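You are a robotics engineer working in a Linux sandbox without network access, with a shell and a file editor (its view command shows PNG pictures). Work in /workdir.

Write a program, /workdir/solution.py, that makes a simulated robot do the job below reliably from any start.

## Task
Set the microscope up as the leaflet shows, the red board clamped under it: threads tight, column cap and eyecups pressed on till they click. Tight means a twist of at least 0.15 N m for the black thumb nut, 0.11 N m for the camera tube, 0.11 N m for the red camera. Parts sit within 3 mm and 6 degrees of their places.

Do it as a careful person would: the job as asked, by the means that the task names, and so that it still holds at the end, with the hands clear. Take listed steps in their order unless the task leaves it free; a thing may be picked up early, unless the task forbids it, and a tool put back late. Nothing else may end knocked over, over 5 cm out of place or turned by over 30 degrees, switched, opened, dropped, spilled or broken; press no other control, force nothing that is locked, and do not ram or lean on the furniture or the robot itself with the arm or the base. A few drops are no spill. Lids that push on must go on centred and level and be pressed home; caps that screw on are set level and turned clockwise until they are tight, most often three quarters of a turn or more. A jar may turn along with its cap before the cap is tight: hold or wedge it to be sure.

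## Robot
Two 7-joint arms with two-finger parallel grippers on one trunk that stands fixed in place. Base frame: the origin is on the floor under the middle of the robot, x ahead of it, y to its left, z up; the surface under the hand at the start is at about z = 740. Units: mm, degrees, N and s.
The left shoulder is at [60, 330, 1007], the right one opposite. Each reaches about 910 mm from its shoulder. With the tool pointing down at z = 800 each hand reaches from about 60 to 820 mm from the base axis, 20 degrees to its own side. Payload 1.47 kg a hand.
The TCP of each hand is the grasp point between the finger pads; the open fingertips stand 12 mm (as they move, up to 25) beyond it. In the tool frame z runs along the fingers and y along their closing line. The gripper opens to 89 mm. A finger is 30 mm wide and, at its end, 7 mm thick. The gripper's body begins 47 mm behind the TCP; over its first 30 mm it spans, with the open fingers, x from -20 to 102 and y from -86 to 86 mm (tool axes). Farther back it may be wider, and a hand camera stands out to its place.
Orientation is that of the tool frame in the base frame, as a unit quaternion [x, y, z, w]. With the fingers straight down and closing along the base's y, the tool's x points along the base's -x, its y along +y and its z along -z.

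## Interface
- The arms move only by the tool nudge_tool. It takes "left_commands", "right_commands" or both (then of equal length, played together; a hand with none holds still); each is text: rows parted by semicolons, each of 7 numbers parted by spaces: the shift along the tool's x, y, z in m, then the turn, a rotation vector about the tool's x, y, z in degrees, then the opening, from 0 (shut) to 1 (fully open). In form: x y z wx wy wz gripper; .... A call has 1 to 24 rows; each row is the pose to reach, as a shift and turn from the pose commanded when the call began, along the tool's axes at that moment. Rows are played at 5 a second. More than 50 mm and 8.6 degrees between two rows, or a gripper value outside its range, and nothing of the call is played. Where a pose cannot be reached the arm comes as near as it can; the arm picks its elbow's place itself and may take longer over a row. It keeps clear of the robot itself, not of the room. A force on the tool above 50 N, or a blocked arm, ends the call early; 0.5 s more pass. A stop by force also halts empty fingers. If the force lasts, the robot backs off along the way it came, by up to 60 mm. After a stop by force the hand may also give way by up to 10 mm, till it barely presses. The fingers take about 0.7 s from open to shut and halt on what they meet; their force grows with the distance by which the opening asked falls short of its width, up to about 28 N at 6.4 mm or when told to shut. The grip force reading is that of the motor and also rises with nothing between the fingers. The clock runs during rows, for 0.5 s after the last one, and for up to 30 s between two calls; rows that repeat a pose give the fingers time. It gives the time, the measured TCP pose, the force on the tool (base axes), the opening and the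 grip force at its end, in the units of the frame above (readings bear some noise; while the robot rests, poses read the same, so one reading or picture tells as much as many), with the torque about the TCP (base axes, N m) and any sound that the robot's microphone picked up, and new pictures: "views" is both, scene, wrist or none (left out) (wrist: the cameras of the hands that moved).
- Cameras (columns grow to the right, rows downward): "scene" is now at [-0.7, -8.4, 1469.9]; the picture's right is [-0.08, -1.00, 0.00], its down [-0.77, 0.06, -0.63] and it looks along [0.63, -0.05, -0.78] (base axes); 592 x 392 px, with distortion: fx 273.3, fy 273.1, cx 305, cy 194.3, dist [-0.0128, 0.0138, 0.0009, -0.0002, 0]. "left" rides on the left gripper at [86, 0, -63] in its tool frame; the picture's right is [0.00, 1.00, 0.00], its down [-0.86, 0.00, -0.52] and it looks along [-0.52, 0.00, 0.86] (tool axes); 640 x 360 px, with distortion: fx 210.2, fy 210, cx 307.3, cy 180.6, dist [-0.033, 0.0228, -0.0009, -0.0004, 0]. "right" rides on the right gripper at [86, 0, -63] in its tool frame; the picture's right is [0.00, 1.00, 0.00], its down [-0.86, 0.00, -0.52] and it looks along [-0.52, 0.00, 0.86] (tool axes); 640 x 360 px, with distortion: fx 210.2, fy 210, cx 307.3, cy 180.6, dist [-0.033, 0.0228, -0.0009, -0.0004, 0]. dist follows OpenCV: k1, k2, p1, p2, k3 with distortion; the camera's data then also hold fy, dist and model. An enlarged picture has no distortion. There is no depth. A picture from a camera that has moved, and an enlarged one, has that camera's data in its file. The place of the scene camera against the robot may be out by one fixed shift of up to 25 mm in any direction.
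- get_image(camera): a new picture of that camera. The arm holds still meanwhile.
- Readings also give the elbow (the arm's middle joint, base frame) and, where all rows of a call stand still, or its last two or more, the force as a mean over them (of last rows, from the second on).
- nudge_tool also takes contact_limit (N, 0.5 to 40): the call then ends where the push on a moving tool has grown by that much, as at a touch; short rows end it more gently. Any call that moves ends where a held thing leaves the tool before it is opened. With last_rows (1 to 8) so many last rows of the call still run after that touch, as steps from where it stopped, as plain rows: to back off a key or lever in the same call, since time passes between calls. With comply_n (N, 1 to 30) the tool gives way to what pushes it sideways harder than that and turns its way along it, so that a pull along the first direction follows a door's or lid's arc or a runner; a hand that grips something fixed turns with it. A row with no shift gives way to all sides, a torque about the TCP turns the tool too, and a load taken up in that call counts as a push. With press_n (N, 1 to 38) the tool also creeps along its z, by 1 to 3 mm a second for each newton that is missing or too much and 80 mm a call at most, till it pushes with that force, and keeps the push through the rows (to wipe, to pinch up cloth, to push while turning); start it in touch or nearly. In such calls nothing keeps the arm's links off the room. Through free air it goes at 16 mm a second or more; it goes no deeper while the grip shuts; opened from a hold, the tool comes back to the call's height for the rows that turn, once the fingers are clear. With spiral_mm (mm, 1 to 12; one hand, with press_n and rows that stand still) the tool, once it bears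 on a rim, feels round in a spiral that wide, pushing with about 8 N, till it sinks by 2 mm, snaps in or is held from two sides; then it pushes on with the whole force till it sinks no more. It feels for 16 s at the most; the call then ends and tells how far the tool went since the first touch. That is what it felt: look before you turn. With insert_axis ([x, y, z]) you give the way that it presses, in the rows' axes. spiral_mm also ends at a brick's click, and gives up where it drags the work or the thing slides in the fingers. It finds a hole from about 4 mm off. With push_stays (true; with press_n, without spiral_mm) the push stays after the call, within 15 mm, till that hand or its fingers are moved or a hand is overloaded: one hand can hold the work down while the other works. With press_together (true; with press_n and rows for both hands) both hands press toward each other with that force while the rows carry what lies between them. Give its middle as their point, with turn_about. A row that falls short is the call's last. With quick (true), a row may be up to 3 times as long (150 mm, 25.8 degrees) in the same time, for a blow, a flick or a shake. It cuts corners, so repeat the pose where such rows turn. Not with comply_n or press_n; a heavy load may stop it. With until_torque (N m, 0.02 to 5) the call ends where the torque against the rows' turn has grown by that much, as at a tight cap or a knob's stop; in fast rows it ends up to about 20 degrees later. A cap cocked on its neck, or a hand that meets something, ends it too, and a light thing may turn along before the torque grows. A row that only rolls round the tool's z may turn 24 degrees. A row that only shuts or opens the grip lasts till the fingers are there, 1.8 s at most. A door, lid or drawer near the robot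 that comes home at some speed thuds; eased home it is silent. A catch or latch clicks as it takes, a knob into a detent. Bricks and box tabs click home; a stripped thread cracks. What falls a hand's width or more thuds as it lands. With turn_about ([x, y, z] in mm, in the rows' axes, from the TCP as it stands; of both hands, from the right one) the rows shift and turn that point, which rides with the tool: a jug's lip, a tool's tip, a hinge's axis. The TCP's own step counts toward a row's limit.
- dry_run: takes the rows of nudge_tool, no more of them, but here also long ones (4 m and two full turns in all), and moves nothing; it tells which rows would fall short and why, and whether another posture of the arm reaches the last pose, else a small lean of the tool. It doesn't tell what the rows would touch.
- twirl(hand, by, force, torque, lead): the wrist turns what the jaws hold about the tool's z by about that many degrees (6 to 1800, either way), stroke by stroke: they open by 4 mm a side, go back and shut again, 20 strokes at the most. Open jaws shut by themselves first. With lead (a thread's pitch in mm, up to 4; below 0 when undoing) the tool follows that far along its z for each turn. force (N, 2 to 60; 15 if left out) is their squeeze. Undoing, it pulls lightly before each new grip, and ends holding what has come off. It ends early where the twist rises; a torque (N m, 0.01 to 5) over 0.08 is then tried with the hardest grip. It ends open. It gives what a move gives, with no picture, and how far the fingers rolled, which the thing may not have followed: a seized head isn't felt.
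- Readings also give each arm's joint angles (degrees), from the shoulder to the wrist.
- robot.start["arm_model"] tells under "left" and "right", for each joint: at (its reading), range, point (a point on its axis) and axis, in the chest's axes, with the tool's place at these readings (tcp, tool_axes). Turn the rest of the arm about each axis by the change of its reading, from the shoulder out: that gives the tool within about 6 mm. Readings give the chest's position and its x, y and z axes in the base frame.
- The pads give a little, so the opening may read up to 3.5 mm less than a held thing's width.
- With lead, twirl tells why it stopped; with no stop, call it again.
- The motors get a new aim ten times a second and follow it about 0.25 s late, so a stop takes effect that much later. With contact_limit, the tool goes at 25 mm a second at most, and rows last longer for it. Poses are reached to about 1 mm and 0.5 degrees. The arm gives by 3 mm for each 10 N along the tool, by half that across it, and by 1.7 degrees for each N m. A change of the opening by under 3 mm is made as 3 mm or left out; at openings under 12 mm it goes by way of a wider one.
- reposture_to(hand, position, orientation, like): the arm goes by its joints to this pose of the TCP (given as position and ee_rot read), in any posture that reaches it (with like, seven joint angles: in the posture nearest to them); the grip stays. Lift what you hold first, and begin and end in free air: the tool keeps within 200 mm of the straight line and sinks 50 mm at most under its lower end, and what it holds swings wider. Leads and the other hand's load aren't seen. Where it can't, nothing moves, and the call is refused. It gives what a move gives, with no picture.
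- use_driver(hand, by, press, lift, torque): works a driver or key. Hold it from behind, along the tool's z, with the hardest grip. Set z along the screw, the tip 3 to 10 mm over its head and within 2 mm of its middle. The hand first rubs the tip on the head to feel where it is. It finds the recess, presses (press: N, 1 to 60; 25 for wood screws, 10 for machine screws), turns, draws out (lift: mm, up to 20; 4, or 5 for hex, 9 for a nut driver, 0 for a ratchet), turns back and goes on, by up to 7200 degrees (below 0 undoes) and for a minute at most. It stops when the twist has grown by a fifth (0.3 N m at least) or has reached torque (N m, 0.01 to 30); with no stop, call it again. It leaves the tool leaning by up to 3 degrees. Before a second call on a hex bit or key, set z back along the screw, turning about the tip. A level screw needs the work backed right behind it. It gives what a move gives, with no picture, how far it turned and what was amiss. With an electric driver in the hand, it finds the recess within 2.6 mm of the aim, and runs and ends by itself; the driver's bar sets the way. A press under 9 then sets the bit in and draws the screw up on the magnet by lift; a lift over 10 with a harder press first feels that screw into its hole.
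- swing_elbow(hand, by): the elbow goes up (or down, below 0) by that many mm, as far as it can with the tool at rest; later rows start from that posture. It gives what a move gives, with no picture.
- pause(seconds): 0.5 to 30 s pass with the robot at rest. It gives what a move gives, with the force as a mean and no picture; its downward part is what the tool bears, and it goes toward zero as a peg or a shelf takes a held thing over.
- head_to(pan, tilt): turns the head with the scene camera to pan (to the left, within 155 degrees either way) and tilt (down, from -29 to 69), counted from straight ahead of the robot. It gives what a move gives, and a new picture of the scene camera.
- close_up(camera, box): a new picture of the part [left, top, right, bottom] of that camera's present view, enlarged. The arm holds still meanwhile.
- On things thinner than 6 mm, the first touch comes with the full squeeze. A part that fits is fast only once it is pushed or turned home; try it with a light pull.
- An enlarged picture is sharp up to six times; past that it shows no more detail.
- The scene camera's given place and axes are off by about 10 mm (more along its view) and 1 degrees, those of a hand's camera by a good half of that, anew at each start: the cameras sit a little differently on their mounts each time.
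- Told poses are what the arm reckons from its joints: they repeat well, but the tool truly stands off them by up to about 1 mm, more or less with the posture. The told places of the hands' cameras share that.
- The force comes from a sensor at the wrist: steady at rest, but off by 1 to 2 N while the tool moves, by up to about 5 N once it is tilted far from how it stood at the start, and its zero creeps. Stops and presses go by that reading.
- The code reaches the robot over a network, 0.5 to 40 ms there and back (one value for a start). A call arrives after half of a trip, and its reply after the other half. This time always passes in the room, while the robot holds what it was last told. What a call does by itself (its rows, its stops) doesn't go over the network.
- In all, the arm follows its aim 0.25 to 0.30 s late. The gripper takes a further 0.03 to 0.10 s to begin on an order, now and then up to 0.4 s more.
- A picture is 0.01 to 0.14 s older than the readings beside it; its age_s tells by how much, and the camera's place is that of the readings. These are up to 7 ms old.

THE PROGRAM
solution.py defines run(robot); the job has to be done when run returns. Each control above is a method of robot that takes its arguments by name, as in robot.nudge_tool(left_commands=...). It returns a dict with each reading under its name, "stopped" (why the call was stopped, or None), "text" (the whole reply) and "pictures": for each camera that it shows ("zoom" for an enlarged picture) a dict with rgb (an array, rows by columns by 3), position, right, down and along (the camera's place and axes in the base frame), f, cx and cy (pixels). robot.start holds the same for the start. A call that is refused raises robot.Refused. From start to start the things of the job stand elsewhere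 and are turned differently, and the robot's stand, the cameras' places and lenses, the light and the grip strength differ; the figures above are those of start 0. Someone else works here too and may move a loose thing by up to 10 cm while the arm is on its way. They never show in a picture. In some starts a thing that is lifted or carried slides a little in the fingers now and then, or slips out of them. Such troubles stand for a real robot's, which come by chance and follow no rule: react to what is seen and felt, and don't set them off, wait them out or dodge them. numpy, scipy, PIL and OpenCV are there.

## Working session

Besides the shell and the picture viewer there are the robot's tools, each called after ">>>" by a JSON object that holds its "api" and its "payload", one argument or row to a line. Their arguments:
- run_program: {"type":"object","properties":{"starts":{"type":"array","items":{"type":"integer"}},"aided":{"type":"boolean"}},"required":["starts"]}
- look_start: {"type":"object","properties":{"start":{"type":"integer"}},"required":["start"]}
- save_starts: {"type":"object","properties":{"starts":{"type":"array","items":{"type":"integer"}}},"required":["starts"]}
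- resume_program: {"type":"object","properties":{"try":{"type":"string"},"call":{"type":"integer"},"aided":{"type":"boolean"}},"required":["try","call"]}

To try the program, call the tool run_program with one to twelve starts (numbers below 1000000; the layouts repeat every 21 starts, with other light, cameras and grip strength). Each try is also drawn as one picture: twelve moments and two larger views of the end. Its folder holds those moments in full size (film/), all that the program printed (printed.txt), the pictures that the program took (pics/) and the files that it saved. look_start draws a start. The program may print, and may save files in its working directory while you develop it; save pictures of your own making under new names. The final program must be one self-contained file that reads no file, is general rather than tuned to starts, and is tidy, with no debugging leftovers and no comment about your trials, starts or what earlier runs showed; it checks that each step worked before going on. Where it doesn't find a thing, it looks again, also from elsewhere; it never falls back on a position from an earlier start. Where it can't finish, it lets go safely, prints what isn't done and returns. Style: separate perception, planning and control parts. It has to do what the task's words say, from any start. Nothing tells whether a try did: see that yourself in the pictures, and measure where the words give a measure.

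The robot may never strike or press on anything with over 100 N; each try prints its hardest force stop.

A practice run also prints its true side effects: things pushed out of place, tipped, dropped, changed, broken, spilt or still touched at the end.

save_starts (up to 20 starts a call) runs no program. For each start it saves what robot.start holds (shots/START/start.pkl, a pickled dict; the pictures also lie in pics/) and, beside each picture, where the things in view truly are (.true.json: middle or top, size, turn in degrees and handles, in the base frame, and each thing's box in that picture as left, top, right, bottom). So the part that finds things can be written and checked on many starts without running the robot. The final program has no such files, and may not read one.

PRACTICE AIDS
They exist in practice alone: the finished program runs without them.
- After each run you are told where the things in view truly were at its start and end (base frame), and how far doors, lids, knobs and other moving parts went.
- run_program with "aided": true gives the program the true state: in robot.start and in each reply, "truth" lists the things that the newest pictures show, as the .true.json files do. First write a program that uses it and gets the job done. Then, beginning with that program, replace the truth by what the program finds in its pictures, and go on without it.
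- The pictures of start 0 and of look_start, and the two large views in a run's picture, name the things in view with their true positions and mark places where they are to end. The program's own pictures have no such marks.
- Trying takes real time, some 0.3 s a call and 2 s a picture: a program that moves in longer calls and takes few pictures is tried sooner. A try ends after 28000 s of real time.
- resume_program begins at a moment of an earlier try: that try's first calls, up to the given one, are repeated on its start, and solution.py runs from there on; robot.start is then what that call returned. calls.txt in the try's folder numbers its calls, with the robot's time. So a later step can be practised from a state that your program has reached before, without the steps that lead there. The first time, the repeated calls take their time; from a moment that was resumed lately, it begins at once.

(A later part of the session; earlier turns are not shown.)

```bash
cd /workdir; sed -n 330,660p src/50_plan.py
```

```text
        free = np.isfinite(limb.strain(frames) + sum(crowding(frames))) | (np.arange(count) < 2)
        costs = np.where(free & free[:, None], lengths[:count, :count], np.inf)
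        if path := cheapest_path(costs * (1 if count == plain else 3), revise):
            return list(states[path])


# =====================================================================================
# Planning: which hand takes a thing how, and where it is put down on the way
# =====================================================================================

STROKE = 90


@dataclass(eq=False)
class Station:
    """A place of a thing: its like frames, its way out, and how far and how wide open the empty hand comes.

    A seat has its step, and a crowd of bodies that have yet to be set up before its turn comes.
    """
    frames: list
    way_out: np.ndarray
    standoff: float = 140.0
    gaps: tuple = (7.0, 3.5)
    cost: float = 0.0
    step: Step = None
    crowd: tuple = ()

    @property
    def stroke(self):
        return STROKE if self.step and self.step.twist else 0

    def sweeps(self, frames, tools, count):
        """The tool's frames along the empty hand's way, and along the way that it goes with the thing."""
        shares = np.linspace(0, 1, count) ** 2
        strokes = [frames @ turn(Z, -self.stroke * share) @ np.linalg.inv(frames) @ tools
                   for share in np.linspace(1, 0, count, endpoint=False) if self.stroke]
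        return (np.array([tools @ shift(z=-self.standoff * share) for share in shares] + strokes),
                np.array([pose(self.way_out * share) @ tools for share in shares[::max(1, count // 6)]]
                         + [pose(self.way_out) @ tools]))


@dataclass
class Visit:
    """A hand's call at a station."""
    station: Station
    frame: np.ndarray
    tool: np.ndarray
    opening: float

    @property
    def hover(self):
        return self.tool @ shift(z=-self.station.standoff)

    @property
    def lifted(self):
        return moved(self.tool, self.station.way_out)


@dataclass
class Leg:
    thing: Thing
    limb: Limb
    grasp: Grasp
    pick: Visit
    put: Visit


def lying_station(thing):
    return Station([thing.frame @ spin for spin in thing.kind.turns], 40 * Z)


def seat_station(step, seat, crowd):
    spins = Kind('thread', None, Kind.ROUND).turns if step.twist else KINDS[step.kind].turns
    return Station([seat @ shift(z=step.drop) @ spin for spin in spins], seat[:3, 2] * (step.guided + 25),
                   standoff=60, gaps=(3.5,), step=step, crowd=crowd)


def spare_stations(thing, bodies, outline):
    """Free places on the table at which the thing can be put down to be taken anew."""
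    kind = thing.kind
    toppled = angle_between(thing.frame[:3, 2], Z) > 60
    rests = [rest for rest in kind.rests if rest[2, 2] > 0.99 or toppled and abs(rest[2, 2]) < 0.25][:3]
    spots = np.array(list(product(range(440, 761, 25), range(-500, 501, 25), [TABLE])), float)
    stations = []
    for rest in rests:
        upright = rest[2, 2] > 0.99
        for yaw in range(0, 360 // kind.symmetry if upright else 360, 30):
            frames = np.array([pose(spot) @ turn(Z, yaw) @ rest for spot in spots[:1]]).repeat(len(spots), axis=0)
            frames[:, :3, 3] += spots - spots[0]
            balls = spread_balls(frames, shape_balls(kind.shape, pose())[::3])
            room = np.minimum(clearance(balls, bodies, 70), inside(outline, balls).min(axis=1) + 5)
            worth = 3 * excess(-room, -70, -14) + np.abs(spots[:, 1]) / 600 + np.abs(spots[:, 0] - 500) / 400
            for _ in range(8 if upright else 3):
                best = worth.argmin()
                if np.isfinite(worth[best]):
                    stations.append(replace(lying_station(Thing(kind, frames[best])), cost=2.5 + worth[best] / 2))
                worth[np.linalg.norm(spots - spots[best], axis=1) < 110] = np.inf
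    return stations


@lru_cache(maxsize=None)
def suits(kind, grasp, opening):
    """Whether the open hand gets to the grasp, and shuts, without meeting the thing elsewhere."""
    way = np.array([grasp.tool @ shift(z=-back) for back in range(0, 61, 6)])
    thing = [Body(kind.shape, pose())]
    return (clearance(spread_balls(way, hand_balls(opening)), thing, 5).min() > 2
            and clearance(spread_balls(way[:1], hand_balls(grasp.width)), thing, 5).min() > -1.2)


class RouteSearch:
    """Finds the legs by which the hands bring a thing from the first station to the second, by way of others."""

    def __init__(self, thing, stations, holds, bodies):
        self.thing, self.kind, self.stations, self.holds, self.bodies = thing, thing.kind, stations, holds, bodies
        self.hopes, self.visits = [self.screen(station) for station in stations], {}
        self.costs = np.array([hopes.min(axis=1) for hopes in self.hopes])

    def screen(self, station):
        """The hopeful cost of each hold at each of the station's frames, by reach and by height over the table."""
        hopes = np.full((len(self.holds), len(station.frames)), np.inf)
        for limb, width in {(limb, grasp.width) for limb, grasp in self.holds}:
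            rows = [row for row, hold in enumerate(self.holds) if hold[0] is limb and hold[1].width == width]
            frames = np.tile(station.frames, (len(rows), 1, 1))
            tools = frames @ np.repeat([self.holds[row][1].tool for row in rows], len(station.frames), axis=0)
            costs = np.repeat([self.holds[row][1].cost / 2 + station.cost + 0.01 for row in rows], len(station.frames))
            clear = np.repeat([self.holds[row][1].firm or not station.step for row in rows], len(station.frames))
            clear &= tools[:, 2, 2] < -0.1
            clear[clear] = headroom(spread_balls(tools[clear], outer_balls(width))) > 1.2
            ways = np.concatenate(station.sweeps(frames[clear], tools[clear], 2))
            costs[clear] += limb.strain(ways).max(axis=0, initial=0)
            costs[clear] += np.where(np.ptp(limb.roll(ways)[1], axis=0) > 180, np.inf, 0)
            hopes[rows] = np.where(clear, costs, np.inf).reshape(len(rows), -1)
        return hopes

    def visit(self, station, limb, grasp, frame):
        """The visit with the opening that suits best, and what its closeness to other things costs."""
        tool = frame @ grasp.tool
        empty, laden = station.sweeps(frame, tool, 13)
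        best, bodies = (np.inf, None), [*self.bodies, *station.crowd]
        for rank, slack in enumerate(station.gaps):
            span = 2 * np.linalg.norm(self.kind.shape.hull[:, :2], axis=1).max() if station.stroke else grasp.width
            opening = round(min(span + 2 * slack, WIDEST), 1)
            least = np.inf if suits(self.kind, grasp, opening) else 0
            for frames, width in ((laden[:1], grasp.width), (empty, opening), (laden, grasp.width)):
                if least > 0.7:
                    balls = limb.balls(frames, hand_balls(width))
                    least = min(least, clearance(balls, bodies, 12).min(), 12 * (headroom(balls).min() > 1))
            cost = rank + 4 * excess(-least, -12, -0.7) ** 2
            if cost < best[0]:
                best = (cost, Visit(station, frame, tool, opening))
            if cost < 1:
                break
        return best

    def confirm(self, place, hold):
        """Replaces the hopeful cost of a hold at a station by the true one; gives the visit if that is no worse."""
        station, hopes, hope = self.stations[place], self.hopes[place][hold], self.costs[place, hold]
        while np.isfinite(hopes.min()) and (place, hold, hopes.argmin()) not in self.visits:
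            spin = hopes.argmin()
            cost, self.visits[place, hold, spin] = self.visit(station, *self.holds[hold], station.frames[spin])
            hopes[spin] += cost
        self.costs[place, hold] = hopes.min()
        return self.visits.get((place, hold, hopes.argmin())) if hopes.min() <= hope < np.inf else None

    def cheapest(self, fewest):
        """The cost of the route that seems cheapest, and its legs as rows of place, hold and next place."""
        best, routes, found = np.r_[0, np.full(len(self.stations) - 1, np.inf)], [[]] * len(self.stations), (np.inf, [])
        for count in range(1, 5):
            places = np.flatnonzero(best < found[0])
            if not len(places):
                break
            offers = best[places, None] + self.costs[places]
            arrivals = offers.min(axis=0) + self.costs
            holds, best = arrivals.argmin(axis=1), arrivals.min(axis=1)
            origins = places[offers[:, holds].argmin(axis=0)]
            routes = [routes[origin] + [(origin, hold, end)] for end, (origin, hold) in enumerate(zip(origins, holds))]
            if count >= fewest and best[1] < found[0]:
                found = (best[1], routes[1])
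            best[:2] = np.inf
        return found

    def routes(self, fewest):
        """The costs and first legs of routes, the cheapest first; each shuns the first leg of the one before."""
        while (found := self.cheapest(fewest))[1]:
            cost, links = found
            calls = sorted((place, hold) for origin, hold, end in links for place in (origin, end))
            if all(self.confirm(place, hold) for place, hold in calls):
                origin, hold, end = links[0]
                yield cost, Leg(self.thing, *self.holds[hold], self.confirm(origin, hold), self.confirm(end, hold))
                for place in (origin, end):
                    hopes = self.hopes[place][hold]
                    hopes[hopes.argmin()] += 2
                    self.costs[place, hold] = hopes.min()


# =====================================================================================
# Planning: what to do next
# =====================================================================================

SURVEY_LANES = {'left': (510, 300, 90), 'right': (-560, -340, -120)}
SURVEY_PATTERNS = ((0, 0, 0), (-40, 70, -22), (30, -40, 14))


class Planner:
    EASY = 10

    def __init__(self, limbs, scene):
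        self.limbs, self.scene = limbs, scene

    def survey_frames(self, limb, pattern):
        """The tool's frames for pictures of its half of the table, moved outward where the microscope stands."""
        ahead, aside, yaw = SURVEY_PATTERNS[pattern % len(SURVEY_PATTERNS)] * np.array([1, limb.side, limb.side])
        lanes = SURVEY_LANES[limb.name]
        for x, y, pitch in [(516, y, 0) for y in lanes] + [(685, y, 11) for y in lanes[::-1]]:
            attitude = turn(Z, yaw) @ turn(Y, -pitch) @ DOWN
            frames = np.array([shift(x + ahead, y + aside + limb.side * out, 1050) @ attitude
                               for out in (*range(0, 201, 25), -50, -100)])
            room = clearance(limb.balls(frames, hand_balls(WIDEST, 12)), self.scene.things, 40)
            yield from frames[np.isfinite(limb.strain(frames)) & (room > 30)][:1]

    def open_steps(self):
        return [step for step in STEPS if step.name not in self.scene.placed]

    def things_for(self, step):
        """The things that may serve for a step, the one on its own side first."""
        things = self.scene.loose(KINDS[step.kind])
        return sorted(things, key=lambda thing: thing.centre[1], reverse=not step.name.startswith('right'))

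    def goal_of(self, step):
        seats, crowd = {name: thing.frame for name, thing in self.scene.placed.items()}, []
        for earlier in self.open_steps():
            seats[earlier.name] = seats[earlier.parent] @ earlier.seat
            if earlier is step:
                return seat_station(step, seats[step.name], tuple(crowd))
            crowd.append(Body(KINDS[earlier.kind].shape, seats[earlier.name]))

    def passable(self, leg, bodies):
        """Whether there are ways to the thing, on with it, and home again."""
        limb, shape, empty = leg.limb, leg.thing.shape, hand_balls(WIDEST, 12)
        laden = np.vstack([hand_balls(leg.grasp.width, 12), shape_balls(shape, inverse(leg.grasp.tool))])
        return (find_way(limb, limb.home, leg.pick.hover, empty, [*bodies, leg.thing])
                and find_way(limb, leg.pick.lifted, leg.put.lifted, laden, bodies)
                and find_way(limb, leg.put.hover, limb.home, hand_balls(leg.put.opening, 12),
                             [*bodies, Body(shape, leg.put.frame)]))

    def route(self, thing, stations, bodies, fewest=1):
        """The cost and the first leg of the best route of a thing from where it lies to the first station."""
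        source, goal = lying_station(thing), stations[0]
        if np.linalg.norm(thing.frame[:3, 3] - goal.frames[0][:3, 3]) < 15:
            source = replace(source, way_out=goal.way_out, standoff=100)
        holds = [(limb, grasp) for limb in self.limbs for grasp in grasps_of(thing.kind)]
        routes = islice(RouteSearch(thing, [source, *stations], holds, bodies).routes(fewest), 8)
        return next((route for route in routes if self.passable(route[1], bodies)), (np.inf, None))

    def first_leg(self, thing, step, bodies):
        """How to move the thing next: to its seat or, if that is hard or not yet due, to a better place."""
        goal, due = self.goal_of(step), step is self.open_steps()[0]
        routes = [self.route(thing, [goal], bodies) if due else (np.inf, None)]
        if routes[0][0] > self.EASY:
            spares = spare_stations(thing, [*self.scene.things, *goal.crowd], self.scene.outline)
            routes.append(self.route(thing, [goal, *(replace(spare, crowd=goal.crowd) for spare in spares)], bodies, 2))
        return min(routes, key=lambda route: route[0])[1]

    def next_leg(self, step):
        """The next leg toward a step: of a thing of its kind or, where that is hemmed in, of a neighbour."""
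        things = self.things_for(step)
        for thing in things:
            if leg := self.first_leg(thing, step, self.scene.others(thing)):
                return leg
        for thing in things:
            later = [(other, later) for later in self.open_steps()[1:] for other in self.things_for(later)[:1]]
            for other, its_step in sorted(later, key=lambda item: item[0].distance([thing.centre])[0])[:3]:
                if self.first_leg(thing, step, self.scene.others(thing, other)):
                    return self.first_leg(other, its_step, self.scene.others(other))

    def is_urgent(self, step):
        """Whether the thing for a later step should be moved now, as the microscope will be in the way by then."""
        steps, goal = self.open_steps(), self.goal_of(step)
        gone = [thing for earlier in steps[:steps.index(step)] for thing in self.things_for(earlier)[:1]]
        for thing in self.things_for(step)[:1]:
            bodies = self.scene.others(thing, *gone)
            cost = self.route(thing, [goal], [*bodies, *goal.crowd])[0]
            return cost > self.EASY and (np.isinf(cost) or cost > self.route(thing, [goal], bodies)[0] + 1)
        return False

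    def early_leg(self, step):
        for thing in self.things_for(step)[:1]:
            return self.first_leg(thing, step, self.scene.others(thing))

    def viewpoint(self, thing, limbs, shunned=None):
        """An arm, and a free frame of its tool from which the thing is in open view, and not as from the shunned eye."""
        frames = np.array([pose(thing.centre) @ turn(Z, yaw) @ turn(Y, 180 - lean) @ shift(z=-thing.shape.radius - 85)
                           for yaw in range(0, 360, 20) for lean in range(-30, 61, 15)])
        eyes, others, offers = (frames @ HAND_CAMERA)[:, :3, 3], self.scene.others(thing), []
        points = carry(thing.frame, probe_of(thing.shape, 50).points[:3].T)
        for limb in limbs:
            room = clearance(limb.balls(frames, hand_balls(WIDEST, 12)), self.scene.things, 30)
            costs = limb.strain(frames) + 2 * excess(-room, -30, -10)
            if shunned is not None:
                costs += 6 * unit(eyes - thing.centre) @ unit(shunned - thing.centre)
            for index in np.argsort(costs)[:min(12, np.isfinite(costs).sum())]:
                hidden = np.any([other.hides(points, eyes[index]) for other in others], axis=0).mean()
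                offers.append((costs[index] + 8 * hidden, limb, frames[index]))
        return min(offers, key=lambda offer: offer[0], default=(np.inf, None, None))[1:]

    def rechecked(self, leg, visit):
        """The visit anew for the leg's grasp and the visit's frame, if it is still in reach and free."""
        station = replace(visit.station, frames=[visit.frame])
        search = RouteSearch(leg.thing, [station], [(leg.limb, leg.grasp)], self.scene.others(leg.thing))
        return search.confirm(0, 0) or search.confirm(0, 0)

    def pressing_frame(self, limb, thing, opening, near):
        """The tool's frame that sets the lowest edges of its fingertips on the middle of the thing's top."""
        top = thing.frame @ shift(z=thing.shape.hull[:, 2].max() + 3.9)
        poses = list(product(range(0, 360, 15), range(-40, 41, 10)))
        frames = np.array([top @ turn(Z, spin) @ turn(Y, 180 + lean) @ shift(12 * np.sign(lean), 0, 3.9 - fingertip(opening))
                           for spin, lean in poses])
        ways = np.array([pose(thing.frame[:3, 2] * height) @ frames for height in (-4, 12, 30)])
        costs = limb.strain(ways).max(axis=0) + np.abs(poses)[:, 1] / 8 + np.abs(limb.roll(frames)[1] - limb.roll(near)[1]) / 200
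        for way in ways:
            room = clearance(limb.balls(way, hand_balls(opening)), self.scene.others(thing), 12)
            costs += 2 * excess(-room, -12, -0.7) ** 2
        return frames[costs.argmin()] if np.isfinite(costs.min()) else None
```

```bash
cd /workdir; cat src/60_control.py
```

```text
# =====================================================================================
# Control: one hand, with its camera and its senses
# =====================================================================================

class Trouble(Exception):
    """Something went otherwise than planned."""


class Slip(Trouble):
    """The fingers have lost what they held."""


def surroundings(body, margin):
    """Points round the body, as far as the margin from it."""
    points = carry(body.frame, body.shape.hull)
    return np.vstack([points + margin * side * axis for side in SIDES for axis in (X, Y, Z)])


class Hand:
    """The aim is where the tool would be without a load; the rows of a call count from there."""

    MOST_ROWS, SWING, GIVE = 24, 7.0, np.array([0.15, 0.15, 0.3])
    POSTURE = [-112, 44, 127, 116, -34, 94, -110]

    def __init__(self, robot, limb):
        self.robot, self.limb, self.name = robot, limb, limb.name
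        self.read(robot.start)
        self.camera = Camera(robot.start['pictures'][self.name], self.frame)
        self.aim, self.opening, self.clicked = self.frame, WIDEST, False
        self.load = self.held = None

    def read(self, reply):
        def reading(name):
            return np.array(reply[f'{self.name}_{name}'], float)
        self.frame = pose(reading('position'), Rotation.from_quat(reading('ee_rot')).as_matrix())
        self.force, self.torque, self.width = reading('wrist_force'), reading('ft_torque'), float(reading('grip_width'))
        self.stopped, self.text = reply['stopped'], reply['text']

    def nudge(self, frames, **options):
        twists = [twist_of(inverse(self.aim) @ frame) / (1000, 1000, 1000, 1, 1, 1) for frame in frames]
        rows = ';'.join(' '.join(f'{value:.5f}' for value in (*twist, self.opening / WIDEST)) for twist in twists)
        try:
            self.read(self.robot.nudge_tool(**{f'{self.name}_commands': rows}, **options))
        except self.robot.Refused as refusal:
            raise Trouble(f'a move was refused: {refusal}') from None
        heard = self.text.partition('heard:')[2].partition('\n')[0]
        self.clicked |= 'snap' in heard or 'click' in heard
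        if self.load:
            self.load.frame = self.frame @ self.held
            if self.width < 1.5 or 'left the tool' in self.text:
                self.aim, self.load = self.frame, None
                raise Slip('it slipped out of the fingers')

    def play(self, frames, loaded=False, **options):
        """Sends the tool through the frames; tells whether it got to the last without a stop."""
        while len(frames):
            frames = [*self.steps(self.aim, frames[0], 48, 8.5), *frames[1:]]
            part, frames = frames[:self.MOST_ROWS], frames[self.MOST_ROWS:]
            self.nudge(part, **options)
            distance, angle = gap(part[-1], self.frame)
            if self.stopped or 'press_n' in options or distance > (15 if loaded else 2) or angle > 3:
                self.aim = self.frame
            else:
                self.aim = part[-1] if loaded else blend(part[-1], self.frame, 0.5)
            if self.stopped or distance > 15:
                return False
        return True

    @staticmethod
    def steps(start, end, stride, swing=SWING):
        distance, angle = gap(start, end)
        count = int(max(distance / stride, angle / swing)) + 1
        return [blend(start, end, (k + 1) / count) for k in range(count)]

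    def glide(self, target, stride=30.0, **options):
        return self.play(self.steps(self.aim, target, stride), **options)

    def travel(self, target, bodies):
        """Takes the tool, with what it holds, to the target round the bodies."""
        balls = hand_balls(round(max(self.opening, self.width)), 12)
        if self.load:
            balls = np.vstack([balls, shape_balls(self.load.shape, self.held)])
        states = find_way(self.limb, self.aim, target, balls, [body for body in bodies if body is not self.load])
        if states is None:
            raise Trouble('there is no free way')
        legs = [self.limb.between(*ends, 30 if self.load else 40, self.SWING)[1:] for ends in zip(states, states[1:])]
        if not self.play(np.concatenate(legs)):
            raise Trouble('the arm did not get there')

    def take_posture(self):
        """Puts the elbow up and out, where the hand stands."""
        with suppress(self.robot.Refused):
            self.read(self.robot.reposture_to(
                hand=self.name, position=self.aim[:3, 3].tolist(), like=self.POSTURE,
                orientation=Rotation.from_matrix(self.aim[:3, :3]).as_quat().tolist()))
            self.aim = self.frame

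    def set_opening(self, opening):
        self.opening, self.load = float(np.clip(opening, 0, WIDEST)), None
        self.play([self.aim], loaded=True)

    def push(self, direction, newtons, rows, **options):
        """Creeps along the direction till the tool pushes with this force."""
        self.play([self.aim] * rows, press_n=newtons, insert_axis=(direction @ self.aim[:3, :3]).tolist(), **options)

    def bend(self, free):
        """How far the arm is bent by the force that has come on top of the free one."""
        return self.aim[:3, :3] @ (self.GIVE * ((self.force - free) @ self.aim[:3, :3]))

    def relax(self, free):
        """Gives way till the tool no longer pushes."""
        for _ in range(3):
            if np.linalg.norm(self.force - free) > 4:
                self.play([moved(self.aim, self.bend(free))] * 3, loaded=True)
        self.aim = self.frame

    def moment_about(self, frame):
        """The torque (N m) on the tool about the frame's z."""
        return (self.torque + np.cross(self.frame[:3, 3] - frame[:3, 3], self.force) / 1000) @ frame[:3, 2]

    def view(self, box):
        picture = self.robot.close_up(camera=self.name, box=[int(round(side)) for side in box])['pictures']['zoom']
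        return View(picture, self.camera, self.width)

    def view_of(self, points):
        return self.view(self.camera.box_round(carry(inverse(self.frame), points)))


# =====================================================================================
# Control: moves that go by feel
# =====================================================================================

def lower(hand, target, axis, guided, beyond=3.5):
    """Lowers the tool along the axis till it bears, slowly where it may touch; gives its height over the target."""
    heights = sorted({*np.arange(guided + 3, guided - 4, -1.2), *np.linspace(guided - 4, 3, 8 * (guided > 12)),
                      *np.arange(min(3, guided - 4), -beyond, -1.0)}, reverse=True)
    hand.glide(moved(target, axis * (guided + 5)), stride=12)
    hand.play([moved(target, axis * height) for height in heights], contact_limit=5)
    return (hand.frame - target)[:3, 3] @ axis


def insert(hand, target, axis, step, free):
    """Takes the held thing down its guide, feeling round where it sticks; tells whether it got as far as it can go."""
    enough = 3.5 if not (step.twist or step.press) else min(step.guided + 2, 9.5)
    left = lower(hand, target, axis, step.guided, 3.5 if step.drop else 5)
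    for _ in range(4 * (step.guided > 3)):
        if left < enough - 1:
            break
        bend = hand.bend(free)
        hand.glide(moved(hand.aim, bend - axis * (bend @ axis)))
        hand.push(-axis, 10, 3, spiral_mm=4)
        hand.relax(free)
        before, left = left, (hand.frame - target)[:3, 3] @ axis
        if left > before - 1.5:
            break
    return left < enough


def press(hand, target, axis):
    """Presses with the fingertips at the target, harder and harder, till something clicks."""
    free = hand.force
    lower(hand, target, axis, 9)
    for newtons in (14, 26, 38):
        if not hand.clicked:
            hand.push(-axis, newtons, 10)
    hand.relax(free)
    hand.glide(moved(target, 30 * axis), stride=10)


class Screwing:
    """Runs a held thing down its thread stroke by stroke, and tightens it in small turns."""

    NUDGE, SLACK = 3.0, 0.04

    def __init__(self, hand, step, opening, free):
        self.hand, self.step, self.opening, self.free = hand, step, opening, free
        self.thing, self.tool, self.width = hand.load, inverse(hand.held), hand.width
        self.start, self.angle = hand.aim @ hand.held, 0.0
        self.idle, self.twists = hand.moment_about(self.start), []

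    def turn_to(self, angle, **options):
        angles = np.linspace(self.angle, angle, int(abs(angle - self.angle) / 8.2) + 2)[1:]
        done = self.hand.play([self.start @ turn(Z, -each) @ self.tool for each in angles], loaded=True, **options)
        self.angle = angle if done else -twist_of(inverse(self.start) @ self.hand.aim @ inverse(self.tool))[5]
        return done

    def centre(self):
        """Shifts the axis to where the fingers feel it."""
        across = self.hand.bend(self.free) @ self.start[:3, :3] * (1, 1, 0)
        self.start = self.start @ pose(0.7 * across.clip(-1, 1))

    def regrip(self):
        hand = self.hand
        hand.set_opening(self.opening)
        self.start = self.start @ shift(z=-self.step.lead * self.angle / 360)
        self.turn_to(0)
        self.idle, self.free = hand.moment_about(self.start), hand.force
        hand.set_opening(0)
        if abs(hand.width - self.width) > 4:
            raise Slip('it is no longer on its thread')
        self.centre()

    def finished(self):
        """Whether the twist is well over what is asked, or has stopped growing as the fingers slip."""
        peak = max(self.twists, default=0)
        return peak > 1.45 * self.step.twist or 0.7 * self.step.twist < peak < max(self.twists[:-14], default=0) + 0.005

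    def run(self):
        """Gives the greatest twist (N m) that was reached."""
        strokes, careful = int(360 / STROKE * (self.step.guided / self.step.lead + 2)), 0
        while strokes and not self.finished():
            if self.angle > STROKE - 1:
                self.regrip()
                strokes, careful = strokes - 1, careful and 5
            if careful:
                self.turn_to(min(self.angle + self.NUDGE, STROKE))
            elif not self.turn_to(STROKE, until_torque=0.07):
                careful, strokes = 6, max(strokes - 1, 0)
            twist = self.hand.moment_about(self.start) - self.idle
            self.twists += [twist] * (careful > 0)
            careful = 5 if abs(twist) > self.SLACK else max(careful - 1, 0)
            if not careful:
                self.centre()
        self.thing.frame = self.start @ turn(Z, -self.angle)
        return max(self.twists, default=0)
```

```bash
cd /workdir; cat src/70_job.py; cat dev/harness.py; cat dev/build.py; cat dev/k1.py
```

```text
# =====================================================================================
# Control: the job
# =====================================================================================

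SURVEY_BOX, FINGER_BOXES = (125, 0, 489, 205), ((70, 195, 300, 324), (315, 195, 545, 324))


class Job:
    def __init__(self, robot):
        self.hands = {name: Hand(robot, Limb(name, (60, 330 * side, 1007))) for name, side in zip(('left', 'right'), SIDES)}
        self.scene = Scene()
        self.planner = Planner([hand.limb for hand in self.hands.values()], self.scene)
        self.leg, self.surveys, self.doubts = None, 0, []

    # ----- looking

    def go_home(self, hand):
        if gap(hand.frame, hand.limb.home)[0] > 20:
            hand.travel(hand.limb.home, self.scene.things)
            hand.take_posture()

    def survey_views(self, boxes=()):
        """Pictures of the whole table, each time from other places, and of the boxes in each hand's first view."""
        views, extras = [], []
        for hand in self.hands.values():
            hand.opening = WIDEST
            for index, frame in enumerate(self.planner.survey_frames(hand.limb, self.surveys)):
                with suppress(Trouble):
                    hand.travel(frame, self.scene.things)
                extras += [hand.view(box) for box in boxes if index == 0]
                views.append(hand.view(SURVEY_BOX))
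            self.go_home(hand)
        self.surveys += 1
        return views, extras

    def wanted(self):
        return [KINDS[step.kind] for step in self.planner.open_steps()]

    def first_survey(self):
        for hand in self.hands.values():
            self.go_home(hand)
        views = []
        for _ in SURVEY_PATTERNS:
            more, finger_views = self.survey_views(() if self.scene.placed else FINGER_BOXES)
            views += more
            if not self.scene.placed:
                self.scene.find_fixtures(views, finger_views)
            if self.scene.placed and (self.scene.find_loose(self.wanted(), views) or self.surveys > 1):
                return
        raise Trouble('the base is not found')

    def look_at(self, thing, limbs, shunned=None):
        """A close view of the thing from a place of its own, as a list that is empty if there is no such place."""
        limb, frame = self.planner.viewpoint(thing, limbs, shunned)
        if limb is None:
            return []
        hand = self.hands[limb.name]
        hand.opening = WIDEST
        hand.travel(frame, self.scene.things)
        return [hand.view_of(surroundings(thing, 15))]

    def inspect(self, step):
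        """Looks closely at the things for a step that have been seen only from afar."""
        for thing in set(self.planner.things_for(step)) - self.scene.sighted:
            views = self.look_at(thing, self.planner.limbs)
            if views and not self.scene.refit(thing, views):
                self.scene.things.remove(thing)
            for hand in self.hands.values():
                self.go_home(hand)

    def sight(self, hand, mouth=None, parent=None):
        """Looks how the held thing sits in the fingers and, if there is one, where the mouth of its seat is."""
        def square(reach):
            return carry(mouth, [(x * reach, y * reach, 0) for x, y in CORNERS]) if parent else np.zeros((0, 3))

        thing = hand.load
        view = hand.view_of(np.vstack([surroundings(thing, 6), square(20)]))
        thing.frame = view.tool @ hand.held
        if not self.scene.refit_held(thing, view) and thing.kind.soft:
            raise Slip('it is not in the fingers')
        hand.held = inverse(view.tool) @ thing.frame
        if parent:
            views = [view, hand.view_of(square(130))]
            if not self.scene.refit_stand(views):
                raise Trouble('the microscope is not where it was')
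            if parent != 'base':
                self.scene.refit_placed([self.scene.placed[name] for name in family(parent) if name in self.scene.placed],
                                        views, (0.8, 0.3))

    def check(self, hand, thing, step):
        """Looks, if need be from two places, whether the thing sits on its seat."""
        seat = self.scene.placed[step.parent].frame @ step.seat
        if step.twist:
            seat = seat @ turn(Z, heading(thing.frame[:3, 0] @ seat[:3, :3]))
        felt, views = level_with(thing.frame, seat), [hand.view_of(surroundings(thing, 15))]
        for play in ((1.5, 0.8), (3, 2.5)):
            thing.frame = felt
            if play[0] > 2:
                views += self.look_at(thing, [hand.limb], views[0].eye)
            support = self.scene.refit_placed([thing], views, play)
            distance, angle = thing.kind.apart(thing.frame, seat)
            if support > Guess.FAIR and distance < 2.6 and angle < 5:
                thing.frame = level_with(thing.frame, seat)
                return
        raise Trouble('it does not sit in its place')

    # ----- handling

    def approach(self, plan, step):
        """Brings a hand close over a thing, looking at it on the way; gives the leg that is to follow."""
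        leg, last, views = None, None, []
        for _ in range(5):
            leg = leg or plan(step)
            if leg is None:
                self.clear_hands()
                self.inspect(step)
                leg = plan(step)
            if leg is None:
                raise Trouble('it is not found, or no hand can take it')
            if last and last.limb is not leg.limb:
                self.go_home(self.hands[last.limb.name])
            hand, thing, views = self.hands[leg.limb.name], leg.thing, views[-1:] * bool(last and last.thing is leg.thing)
            hand.opening, last = WIDEST if leg.pick.station.standoff > 120 else leg.pick.opening, leg
            hand.travel(leg.pick.hover, self.scene.things)
            for back in (None, 65):
                if back:
                    hand.opening = leg.pick.opening
                    hand.glide(leg.pick.tool @ shift(z=-back))
                views.append(hand.view_of(surroundings(thing, 6 if back else 20)))
                if not self.scene.refit(thing, views):
                    self.scene.things.remove(thing)
                    raise Trouble('it is not where it was')
                frame = thing.kind.nearest(thing.frame, leg.pick.frame)
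                visit = gap(frame, leg.pick.frame)[0] < 15 and self.planner.rechecked(leg, replace(leg.pick, frame=frame))
                leg = visit and replace(leg, pick=visit)
                if not leg:
                    break
            else:
                return leg
        raise Trouble('no grasp holds up to a close look')

    def pick(self, hand, leg):
        visit, thing = leg.pick, leg.thing
        hand.opening, near = visit.opening, visit.tool @ shift(z=-4)
        hand.glide(visit.tool @ shift(z=-35))
        if not hand.play(hand.steps(hand.aim, near, 4) + hand.steps(near, visit.tool, 1.5), contact_limit=6):
            raise Trouble('the fingers met something')
        hand.set_opening(leg.grasp.width - 5 if thing.kind.soft else 0)
        if not thing.kind.soft and abs(hand.width - leg.grasp.width) > 5:
            raise Trouble('the fingers did not get hold of it')
        off = twist_of(inverse(hand.frame) @ visit.tool) * (1, 0, 1, 0, 1, 0)
        hand.load, hand.held = thing, frame_of(off) @ inverse(leg.grasp.tool)
        if not hand.glide(visit.lifted, stride=5, contact_limit=18):
            hand.glide(visit.tool, stride=5, contact_limit=18)
            hand.load = None
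            raise Trouble('it does not come free')

    def release(self, hand, visit):
        hand.set_opening(visit.opening)
        hand.glide(hand.aim @ shift(z=-min(visit.station.standoff, 100)), stride=15)

    def put_down(self, hand, visit):
        thing = hand.load
        hand.travel(visit.lifted, self.scene.things)
        self.sight(hand)
        lower(hand, visit.frame @ inverse(hand.held), unit(visit.station.way_out), 8, 5)
        thing.frame = visit.frame
        self.release(hand, visit)

    def seat(self, hand, leg):
        """Brings the held thing onto its seat, as far as it goes without force; gives the force on the free tool."""
        visit, step = leg.put, leg.put.station.step
        parent = self.scene.placed[step.parent]
        place = inverse(parent.frame) @ visit.frame
        hand.travel(visit.lifted, self.scene.things)
        for _ in range(3):
            self.sight(hand, parent.frame @ place @ shift(z=step.guided), step.parent)
            frame, grasp, free = parent.frame @ place, replace(leg.grasp, tool=inverse(hand.held)), hand.force
            slid = np.greater(gap(grasp.tool, leg.grasp.tool), (4, 5)).any()
            if slid and not self.planner.rechecked(replace(leg, grasp=grasp), replace(visit, frame=frame)):
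                raise Trouble('it has slid too far in the fingers')
            target, axis = frame @ grasp.tool, frame[:3, 2]
            if insert(hand, target, axis, step, free):
                return free
            hand.glide(moved(hand.aim, axis * (step.guided + 25 - (hand.aim - target)[:3, 3] @ axis)), stride=8)
        raise Trouble('it does not go in')

    def install(self, hand, leg):
        thing, visit, step = leg.thing, leg.put, leg.put.station.step
        hand.clicked, doubt = False, None
        free = self.seat(hand, leg)
        if step.twist and Screwing(hand, step, visit.opening, free).run() < step.twist:
            doubt = f'{step.name}: may not be tight'
        if step.press:
            hand.push(-visit.frame[:3, 2], 8, 5)
        if not step.twist:
            hand.relax(free - 5 * visit.frame[:3, 2] * (step.drop > 0))
        self.release(hand, visit)
        for _ in range(2 * bool(step.press)):
            if not hand.clicked:
                self.press_home(hand, thing, step)
        if step.press and not hand.clicked:
            doubt = f'{step.name}: no click was heard'
        self.check(hand, thing, step)
        self.scene.placed[step.name] = thing
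        self.doubts += [doubt] * bool(doubt)

    def press_home(self, hand, thing, step):
        seat = self.scene.placed[step.parent].frame @ step.seat
        thing.frame = level_with(thing.frame, seat)
        target = self.planner.pressing_frame(hand.limb, thing, step.press, hand.frame)
        if target is None:
            raise Trouble('there is no room to press it')
        hand.opening = step.press
        hand.travel(moved(target, 30 * seat[:3, 2]), self.scene.things)
        press(hand, target, seat[:3, 2])
        hand.opening = 60
        hand.glide(hand.aim @ shift(z=-30))

    def move(self, plan, step):
        """Does the leg that the plan gives, and brings the hand home."""
        self.leg = leg = self.approach(plan, step)
        hand = self.hands[leg.limb.name]
        try:
            self.pick(hand, leg)
            if leg.put.station.step:
                self.install(hand, leg)
            else:
                self.put_down(hand, leg.put)
        except Slip:
            self.lose(hand, leg)
            raise
        self.go_home(hand)

    # ----- troubles

    def lose(self, hand, leg):
        """Forgets where a thing that has slipped is, unless it can only have gone down its guide."""
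        thing, step, hand.load = leg.thing, leg.put.station.step, None
        off = carry(inverse(leg.put.frame), thing.frame[:3, 3])
        if step and np.hypot(*off[:2]) < 5 and off[2] < step.guided:
            thing.frame = leg.put.frame @ shift(z=-step.drop)
        elif thing in self.scene.things:
            self.scene.things.remove(thing)

    def clear(self, hand):
        """Puts back what the hand holds, and brings it home."""
        for _ in range(3):
            try:
                if hand.load:
                    self.put_down(hand, self.leg.pick)
                elif gap(hand.frame, hand.limb.home)[0] > 20:
                    hand.set_opening(hand.width + 9)
                    hand.glide(hand.aim @ shift(z=-50), stride=10, contact_limit=15)
                return self.go_home(hand)
            except Slip:
                self.lose(hand, self.leg)
            except Trouble:
                hand.glide(moved(hand.aim, 40 * Z), stride=10, contact_limit=15)

    def clear_hands(self):
        for hand in self.hands.values():
            self.clear(hand)

    def persist(self, action, step, tries):
        """Tries an action for a step; after each trouble clears the hands and looks over the table anew."""
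        for left in reversed(range(tries)):
            try:
                return action(step)
            except Trouble as trouble:
                print(f'{step.name}: {trouble}')
                self.clear_hands()
                if not left:
                    raise
                views, _ = self.survey_views()
                self.scene.refit_stand(views)
                self.scene.find_loose(self.wanted(), views)

    # ----- the steps

    def fetch_early(self, step):
        if self.planner.early_leg(step):
            self.move(self.planner.early_leg, step)

    def set_up(self, step):
        for _ in range(6):
            if step.name not in self.scene.placed:
                self.move(self.planner.next_leg, step)
        if step.name not in self.scene.placed:
            raise Trouble('it does not get to its seat')

    def do(self, step):
        urgent = self.planner.open_steps()[1:] if step.kind == 'arm' else []
        for _ in range(2):
            urgent = [later for later in urgent if self.planner.is_urgent(later)]
            for later in urgent[::-1]:
                with suppress(Trouble):
                    self.persist(self.fetch_early, later, 3)
            urgent = [later for later in urgent if not self.scene.sighted & set(self.planner.things_for(later)[:1])]
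        self.persist(self.set_up, step, 6)


def run(robot):
    job = Job(robot)
    try:
        job.first_survey()
        for step in STEPS:
            job.do(step)
    except Trouble as trouble:
        print(f'Stopped: {trouble}.')
    undone = [step.name for step in job.planner.open_steps()] + job.doubts
    print('Not done: ' + '; '.join(undone) if undone else 'The microscope is set up.')


# ---------------- development harness (not part of the final program) ----------------
import pickle as _pk, base64 as _b64, time as _tm, traceback as _tb, zlib as _z
np.set_printoptions(precision=1, suppress=True, linewidth=200)
class _Dev:
    n = 0; replies = []; states = {}; shots = []; f = None; t0 = _tm.time(); job = None; npic = 0; quiet = False; hush = False
def say(*a):
    if _Dev.f: _print(*a, file=_Dev.f, flush=True)
def _v(a, k=1): return '(' + ' '.join('%.*f' % (k, x) for x in a) + ')'
class _Rec:
    def __init__(s, robot): s.robot = robot; s.start = robot.start; s.Refused = robot.Refused
    def __getattr__(s, name):
        def call(**k):
            _Dev.n += 1
            try: r = getattr(s.robot, name)(**k)
            except s.Refused as e:
                _Dev.replies.append((name, k, str(e))); say('  #%d REFUSED' % _Dev.n, name, e); raise
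            q = dict(r); q['pictures'] = {c: {a: b for a, b in p.items() if a != 'rgb'} for c, p in r.get('pictures', {}).items()}
            _Dev.replies.append((name, k, q))
            if name == 'close_up':
                _Dev.npic += 1; r['pictures']['zoom']['index'] = _Dev.npic - 1
            h = k.get('hand') or ('left' if 'left_commands' in k else 'right' if 'right_commands' in k else None)
            if h and h + '_position' in r and not _Dev.hush:
                extra = [l for l in r['text'].split('\n') if l and not l.startswith(('left_', 'right_', 'time', 'chest', 'head pan')) and 'joints allow' not in l]
                opts = {a: b for a, b in k.items() if not a.endswith('commands') and a not in ('hand', 'position', 'orientation', 'like', 'insert_axis')}
                say('  #%d t%.0f %s %s%s p%s F%s T%s w%.1f g%.0f %s %s' % (_Dev.n, r['time'], name[:5], h[0], k.get(h + '_commands', '').count(';') + 1, _v(r[h + '_position']), _v(r[h + '_wrist_force']), _v(r[h + '_ft_torque'], 2), r[h + '_grip_width'], r[h + '_grip_force'], opts or '', ' | '.join(extra).replace('the force on the tool changed by as much as was asked; the commanded pose now lies on the row\'s line, as far along as the tool got', 'TOUCH')[:400]))
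            return r
        return call
def _state(job):
    sc = job.scene
    return dict(n=_Dev.n, npic=_Dev.npic, things=[(t.kind.name, t.frame.tolist()) for t in sc.things], placed={k: sc.things.index(t) for k, t in sc.placed.items()}, outline=sc.outline.tolist(),
                hands=[dict(mount=h.camera.mount.tolist(), colour=h.camera.table_colour.tolist(), aim=h.aim.tolist(), opening=h.opening, offset=h.camera.offset.tolist(), focal=h.camera.focal, middle=h.camera.middle.tolist()) for h in job.hands.values()], surveys=job.surveys)
def _restore(job, st):
    sc = job.scene; sc.things = [Thing(KINDS[n], np.array(f)) for n, f in st['things']]; sc.placed = {k: sc.things[i] for k, i in st['placed'].items()}; sc.outline = np.array(st['outline'])
    for h, d in zip(job.hands.values(), st['hands']):
        h.camera.mount[:] = d['mount']; h.camera.table_colour = np.array(d['colour']); h.aim = np.array(d['aim']); h.opening = d['opening']; h.camera.offset = np.array(d['offset']); h.camera.focal = d['focal']; h.camera.middle = np.array(d['middle'])
    _Dev.n = st['n']; job.surveys = st.get('surveys', 1)
_vinit = View.__init__
def _vi(s, picture, *a):
    _vinit(s, picture, *a); s.index = picture.get('index'); s.meta = ({**{k: v for k, v in picture.items() if k != 'rgb'}, 'position': s.told[:3, 3]}, a[1])
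View.__init__ = _vi
_fit = fit_edges
def fit_edges(*a, **k):
    _Dev.q = _fit(*a, **k); _Dev.qs.append(_Dev.q); return _Dev.q
_Dev.qs = []
def _shot(tag, views, things, prior=None):
    for v in views: _Dev.shots.append(dict(tag=tag, n=_Dev.n, index=v.index, meta=v.meta, mount=v.mount.copy(), colour=v.camera.table_colour, prior=prior, things=[(t.kind.name, t.frame.copy()) for t in things], others=[(t.kind.name, t.frame.copy()) for t in _Dev.job.scene.others(*things)]))
def _wrap(cls, name):
    def deco(f):
        if not hasattr(cls, name): return
        old = getattr(cls, name)
        def new(*a, **k):
            _Dev.qs = []; return f(old, *a, **k)
        setattr(cls, name, new)
    return deco
def _qs(): return 'q' + _v(_Dev.qs[-9:], 2)
@_wrap(Scene, 'refit')
def _(old, s, thing, views):
    f = thing.frame.copy(); r = old(s, thing, views); _shot('lie ' + thing.kind.name, views[-1:], [thing], (f, len(views)))
    say(' refit', thing.kind.name, r, _v(thing.centre), 'tilt %.1f' % angle_between(thing.frame[:3, 2], Z), 'd', _v(thing.centre - carry(f, thing.shape.centre)), 'a%.1f' % thing.kind.apart(f, thing.frame)[1], _qs(), 'shot', len(_Dev.shots) - 1); return r
@_wrap(Scene, 'refit_held')
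def _(old, s, thing, view):
    f = thing.frame.copy(); r = old(s, thing, view); _shot('held ' + thing.kind.name, [view], [thing], f)
    say(' held', r, _v(twist_of(inverse(view.tool) @ thing.frame @ inverse(f) @ view.tool)), _qs(), 'shot', len(_Dev.shots) - 1); return r
@_wrap(Scene, 'refit_stand')
def _(old, s, views):
    r = old(s, views); _shot('stand', views, list(s.placed.values()))
    say(' stand', r, 'base', _v(twist_of(s.placed['base'].frame)), _qs(), 'shot', len(_Dev.shots) - 1); return r
@_wrap(Scene, 'refit_placed')
def _(old, s, things, views, play):
    thing = things[0]; f = thing.frame.copy(); r = old(s, things, views, play); _shot('placed', views[-1:] if play[0] > 2 else views[:1], things, f)
    say(' placed', thing.kind.name, _v(twist_of(inverse(f) @ thing.frame)), _qs(), 'shot', len(_Dev.shots) - 1); return r
_ti = Trouble.__init__
def _tinit(s, *a): _ti(s, *a); say(' !! TROUBLE', *a); 0
Trouble.__init__ = _tinit
_print = print
def print(*a): _print(_Dev.n, *a)
_Dev.step = ''
@_wrap(Scene, 'find_loose')
def _(old, s, kinds, views):
    t = _tm.time(); r = old(s, kinds, views); _shot('survey', views, s.things)
    say(' survey %.0fs' % (_tm.time() - t), r, len(s.things), '; '.join('%s%s t%.0f' % (t.kind.name, _v(t.centre, 0), angle_between(t.frame[:3, 2], Z)) for t in s.things if t not in s.placed.values()), 'shot', len(_Dev.shots) - 1)
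    say(' mounts', [_v(twist_of(h.camera.mount), 2) for h in _Dev.job.hands.values()]); return r
def _desc(l):
    def v(x):
        s = l.limb.state(x.tool); return '(%d,%d,%d l%d r%d o%d)' % (*x.frame[:3, 3], np.hypot(*s[3:5]), l.limb.roll(x.tool)[1], x.opening)
    return '%s w%d g%d/%.1f %s>%s' % (l.limb.name, l.grasp.width, angle_between(l.grasp.tool[:3, 2], -Z), l.grasp.cost, v(l.pick), v(l.put))
@_wrap(Planner, 'first_leg')
def _(old, s, thing, *a, **k):
    t = _tm.time(); r = old(s, thing, *a, **k); say(' plan %.1fs' % (_tm.time() - t), thing.kind.name, r and _desc(r)); return r
_lower = lower
def lower(*a):
    r = _lower(*a); say(' lower left %.1f' % r); return r
_insert = insert
def insert(hand, target, axis, *a):
    r = _insert(hand, target, axis, *a); say(' insert', r, _v(hand.frame[:3, 3] - target[:3, 3])); return r
@_wrap(Screwing, 'run')
def _(old, s):
    _Dev.hush = True; s.log = []; n = _Dev.n; z = s.start.copy()
    try: return old(s)
    finally:
        _Dev.hush = False; say(' screw calls %d-%d' % (n, _Dev.n), 'strokes', len(s.log), 'angle %.0f' % s.angle, 'went', _v(carry(inverse(z), s.start[:3, 3])), 'twists', ' '.join('%.0f' % (100 * t) for t in s.twists[-60:]), 'F', ' '.join(s.log[:2] + s.log[-3:]))
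@_wrap(Screwing, 'regrip')
def _(old, s):
    s.log.append(_v(s.hand.force - s.free, 0)); return old(s)
@_wrap(Job, 'check')
def _(old, s, hand, thing, step):
    f = thing.frame.copy(); seat = s.scene.placed[step.parent].frame @ step.seat; lw = globals()['level_with']; seen = []
    def spy(a, b): seen.append(a); return lw(a, b)
    globals()['level_with'] = spy
    try: return old(s, hand, thing, step)
    finally:
        globals()['level_with'] = lw; g = seen[-1] if len(seen) > 1 else thing.frame
        say(' check', 'felt', _v(twist_of(inverse(seat) @ thing.kind.nearest(f, seat))), 'seen', _v(twist_of(inverse(seat) @ thing.kind.nearest(g, seat))), 'at', _v(thing.centre))
@_wrap(Job, 'do')
def _(old, s, step):
    if step.name in s.scene.placed: return True
    _Dev.step = step.name; _Dev.states.setdefault(step.name, _state(s)); say('== %s  call %d  real %.0fs' % (step.name, _Dev.n, _tm.time() - _Dev.t0))
    if step.name == UNTIL: raise SystemExit
    return old(s, step)
@_wrap(Job, '__init__')
def _(old, s, robot):
    old(s, robot); _Dev.job = s
@_wrap(Job, 'first_survey')
def _(old, s):
    return _restore(s, STATE) if STATE else old(s)
_run = run
def run(robot):
    if not _Dev.f: _Dev.f = open('log.txt', 'w')
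    rec = _Rec(robot); start = dict(robot.start)
    if STATE: start['pictures'] = {n: dict(f=210, cx=320, cy=180, position=np.zeros(3)) for n in ('left', 'right')}; rec.start = start
    try: _run(rec)
    except SystemExit: pass
    except Exception: say(_tb.format_exc()); print(_tb.format_exc()[-300:])
    finally:
        start['pictures'] = {c: {a: b for a, b in p.items() if a != 'rgb'} for c, p in start['pictures'].items()}
        if not _Dev.quiet: _pk.dump(dict(start=start, replies=_Dev.replies, states=_Dev.states, shots=_Dev.shots, resumed=STATE), open('rec.pkl', 'wb'))
        print('calls', _Dev.n, 'placed', len(_Dev.job.scene.placed) - 1, 'real %.0fs' % (_tm.time() - _Dev.t0))
"""build.py final | build.py dev [until=STEP] [from=RUN_DIR_PREFIX:STEP] [extra=FILE]"""
import sys,glob,pickle
src=''.join(open(f).read() for f in sorted(glob.glob('/workdir/src/*.py')))
if sys.argv[1]=='dev':
    o=dict(a.split('=',1) for a in sys.argv[2:]); st=None
    if 'from' in o:
        r,step=o['from'].split(':'); d=glob.glob('/workdir/runs/%s*'%r)[0]
        st=pickle.load(open(d+'/rec.pkl','rb'))['states'][step]; print('resume try',d.split('/')[-1],'call',st['n'])
    src+='\nUNTIL=%r\nSTATE=%r\nSKIP=%r\n'%(o.get('until'),st,o.get('skip','').split(','))+open('/workdir/dev/harness.py').read()
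    if 'extra' in o: src+=open(o['extra']).read()
open('/workdir/solution.py','w').write(src); compile(src,'solution.py','exec')
from sh import *
class Chain:
    def __init__(s,m,chest):
        s.at=np.array(m['at']); s.rng=np.array(m['range']); s.p=np.array(m['point'])+chest; s.a=unit(m['axis']); s.tool=pose(np.array(m['tcp'])+chest,Rotation.from_matrix(np.array(m['tool_axes']).T).as_matrix())
    def fk(s,q):
        Rs=Rotation.from_rotvec(s.a*(q-s.at)[:,None],degrees=True).as_matrix(); T=pose(); P=[];A=[]
        for R,p,a in zip(Rs,s.p,s.a):
            P.append(carry(T,p)); A.append(T[:3,:3]@a); T=T@pose(p-R@p,R)
        return T@s.tool,np.array(P),np.array(A)
    def follow(s,q,F,L=300,W=np.ones(7)):
        for f in F:
            for it in range(3):
                T,P,A=s.fk(q); e=np.r_[(f-T)[:3,3]/L,Rotation.from_matrix(f[:3,:3]@T[:3,:3].T).as_rotvec()]
                J=np.c_[np.cross(A,T[:3,3]-P)/L,A].T
                q=np.clip(q+np.degrees(W*(J.T@np.linalg.solve((J*W)@J.T+1e-4*np.eye(6),e))),*s.rng.T)
        return q
if __name__=='__main__':
  E=[]
  for r in ('018_start0','018_start3','018_start5'):
    R=rec(r); S=R['start']; C={h:Chain(S['arm_model'][h],np.array(S['chest position'])) for h in('left','right')}; last=S
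    for n,(name,k,rep) in enumerate(R['replies']):
        if isinstance(rep,str) or 'left_position' not in rep: continue
        for h in C:
            c=k.get(h+'_commands')
            if c and c.count(';')>3 and not rep['stopped'] and len(k)==1:
                f0=pose(last[h+'_position'],Rotation.from_quat(last[h+'_ee_rot']).as_matrix()); q0=np.array(last[h+'_joint angles'])
                F=[f0@frame_of(np.array(x.split()[:6],float)*(1000,1000,1000,1,1,1)) for x in c.split(';')]
                q=C[h].follow(q0,F); q1=np.array(rep[h+'_joint angles']); T,P,A=C[h].fk(q)
                E.append((np.abs(q-q1).max(),np.linalg.norm(P[3]-rep[h+'_elbow']),np.abs(q1-q0).max()))
                if E[-1][0]>12: print(r,n+1,h,q0.round(),q1.round(),q.round())
        last=rep
  print(len(E),np.percentile(E,[50,90,99,100],axis=0))
```

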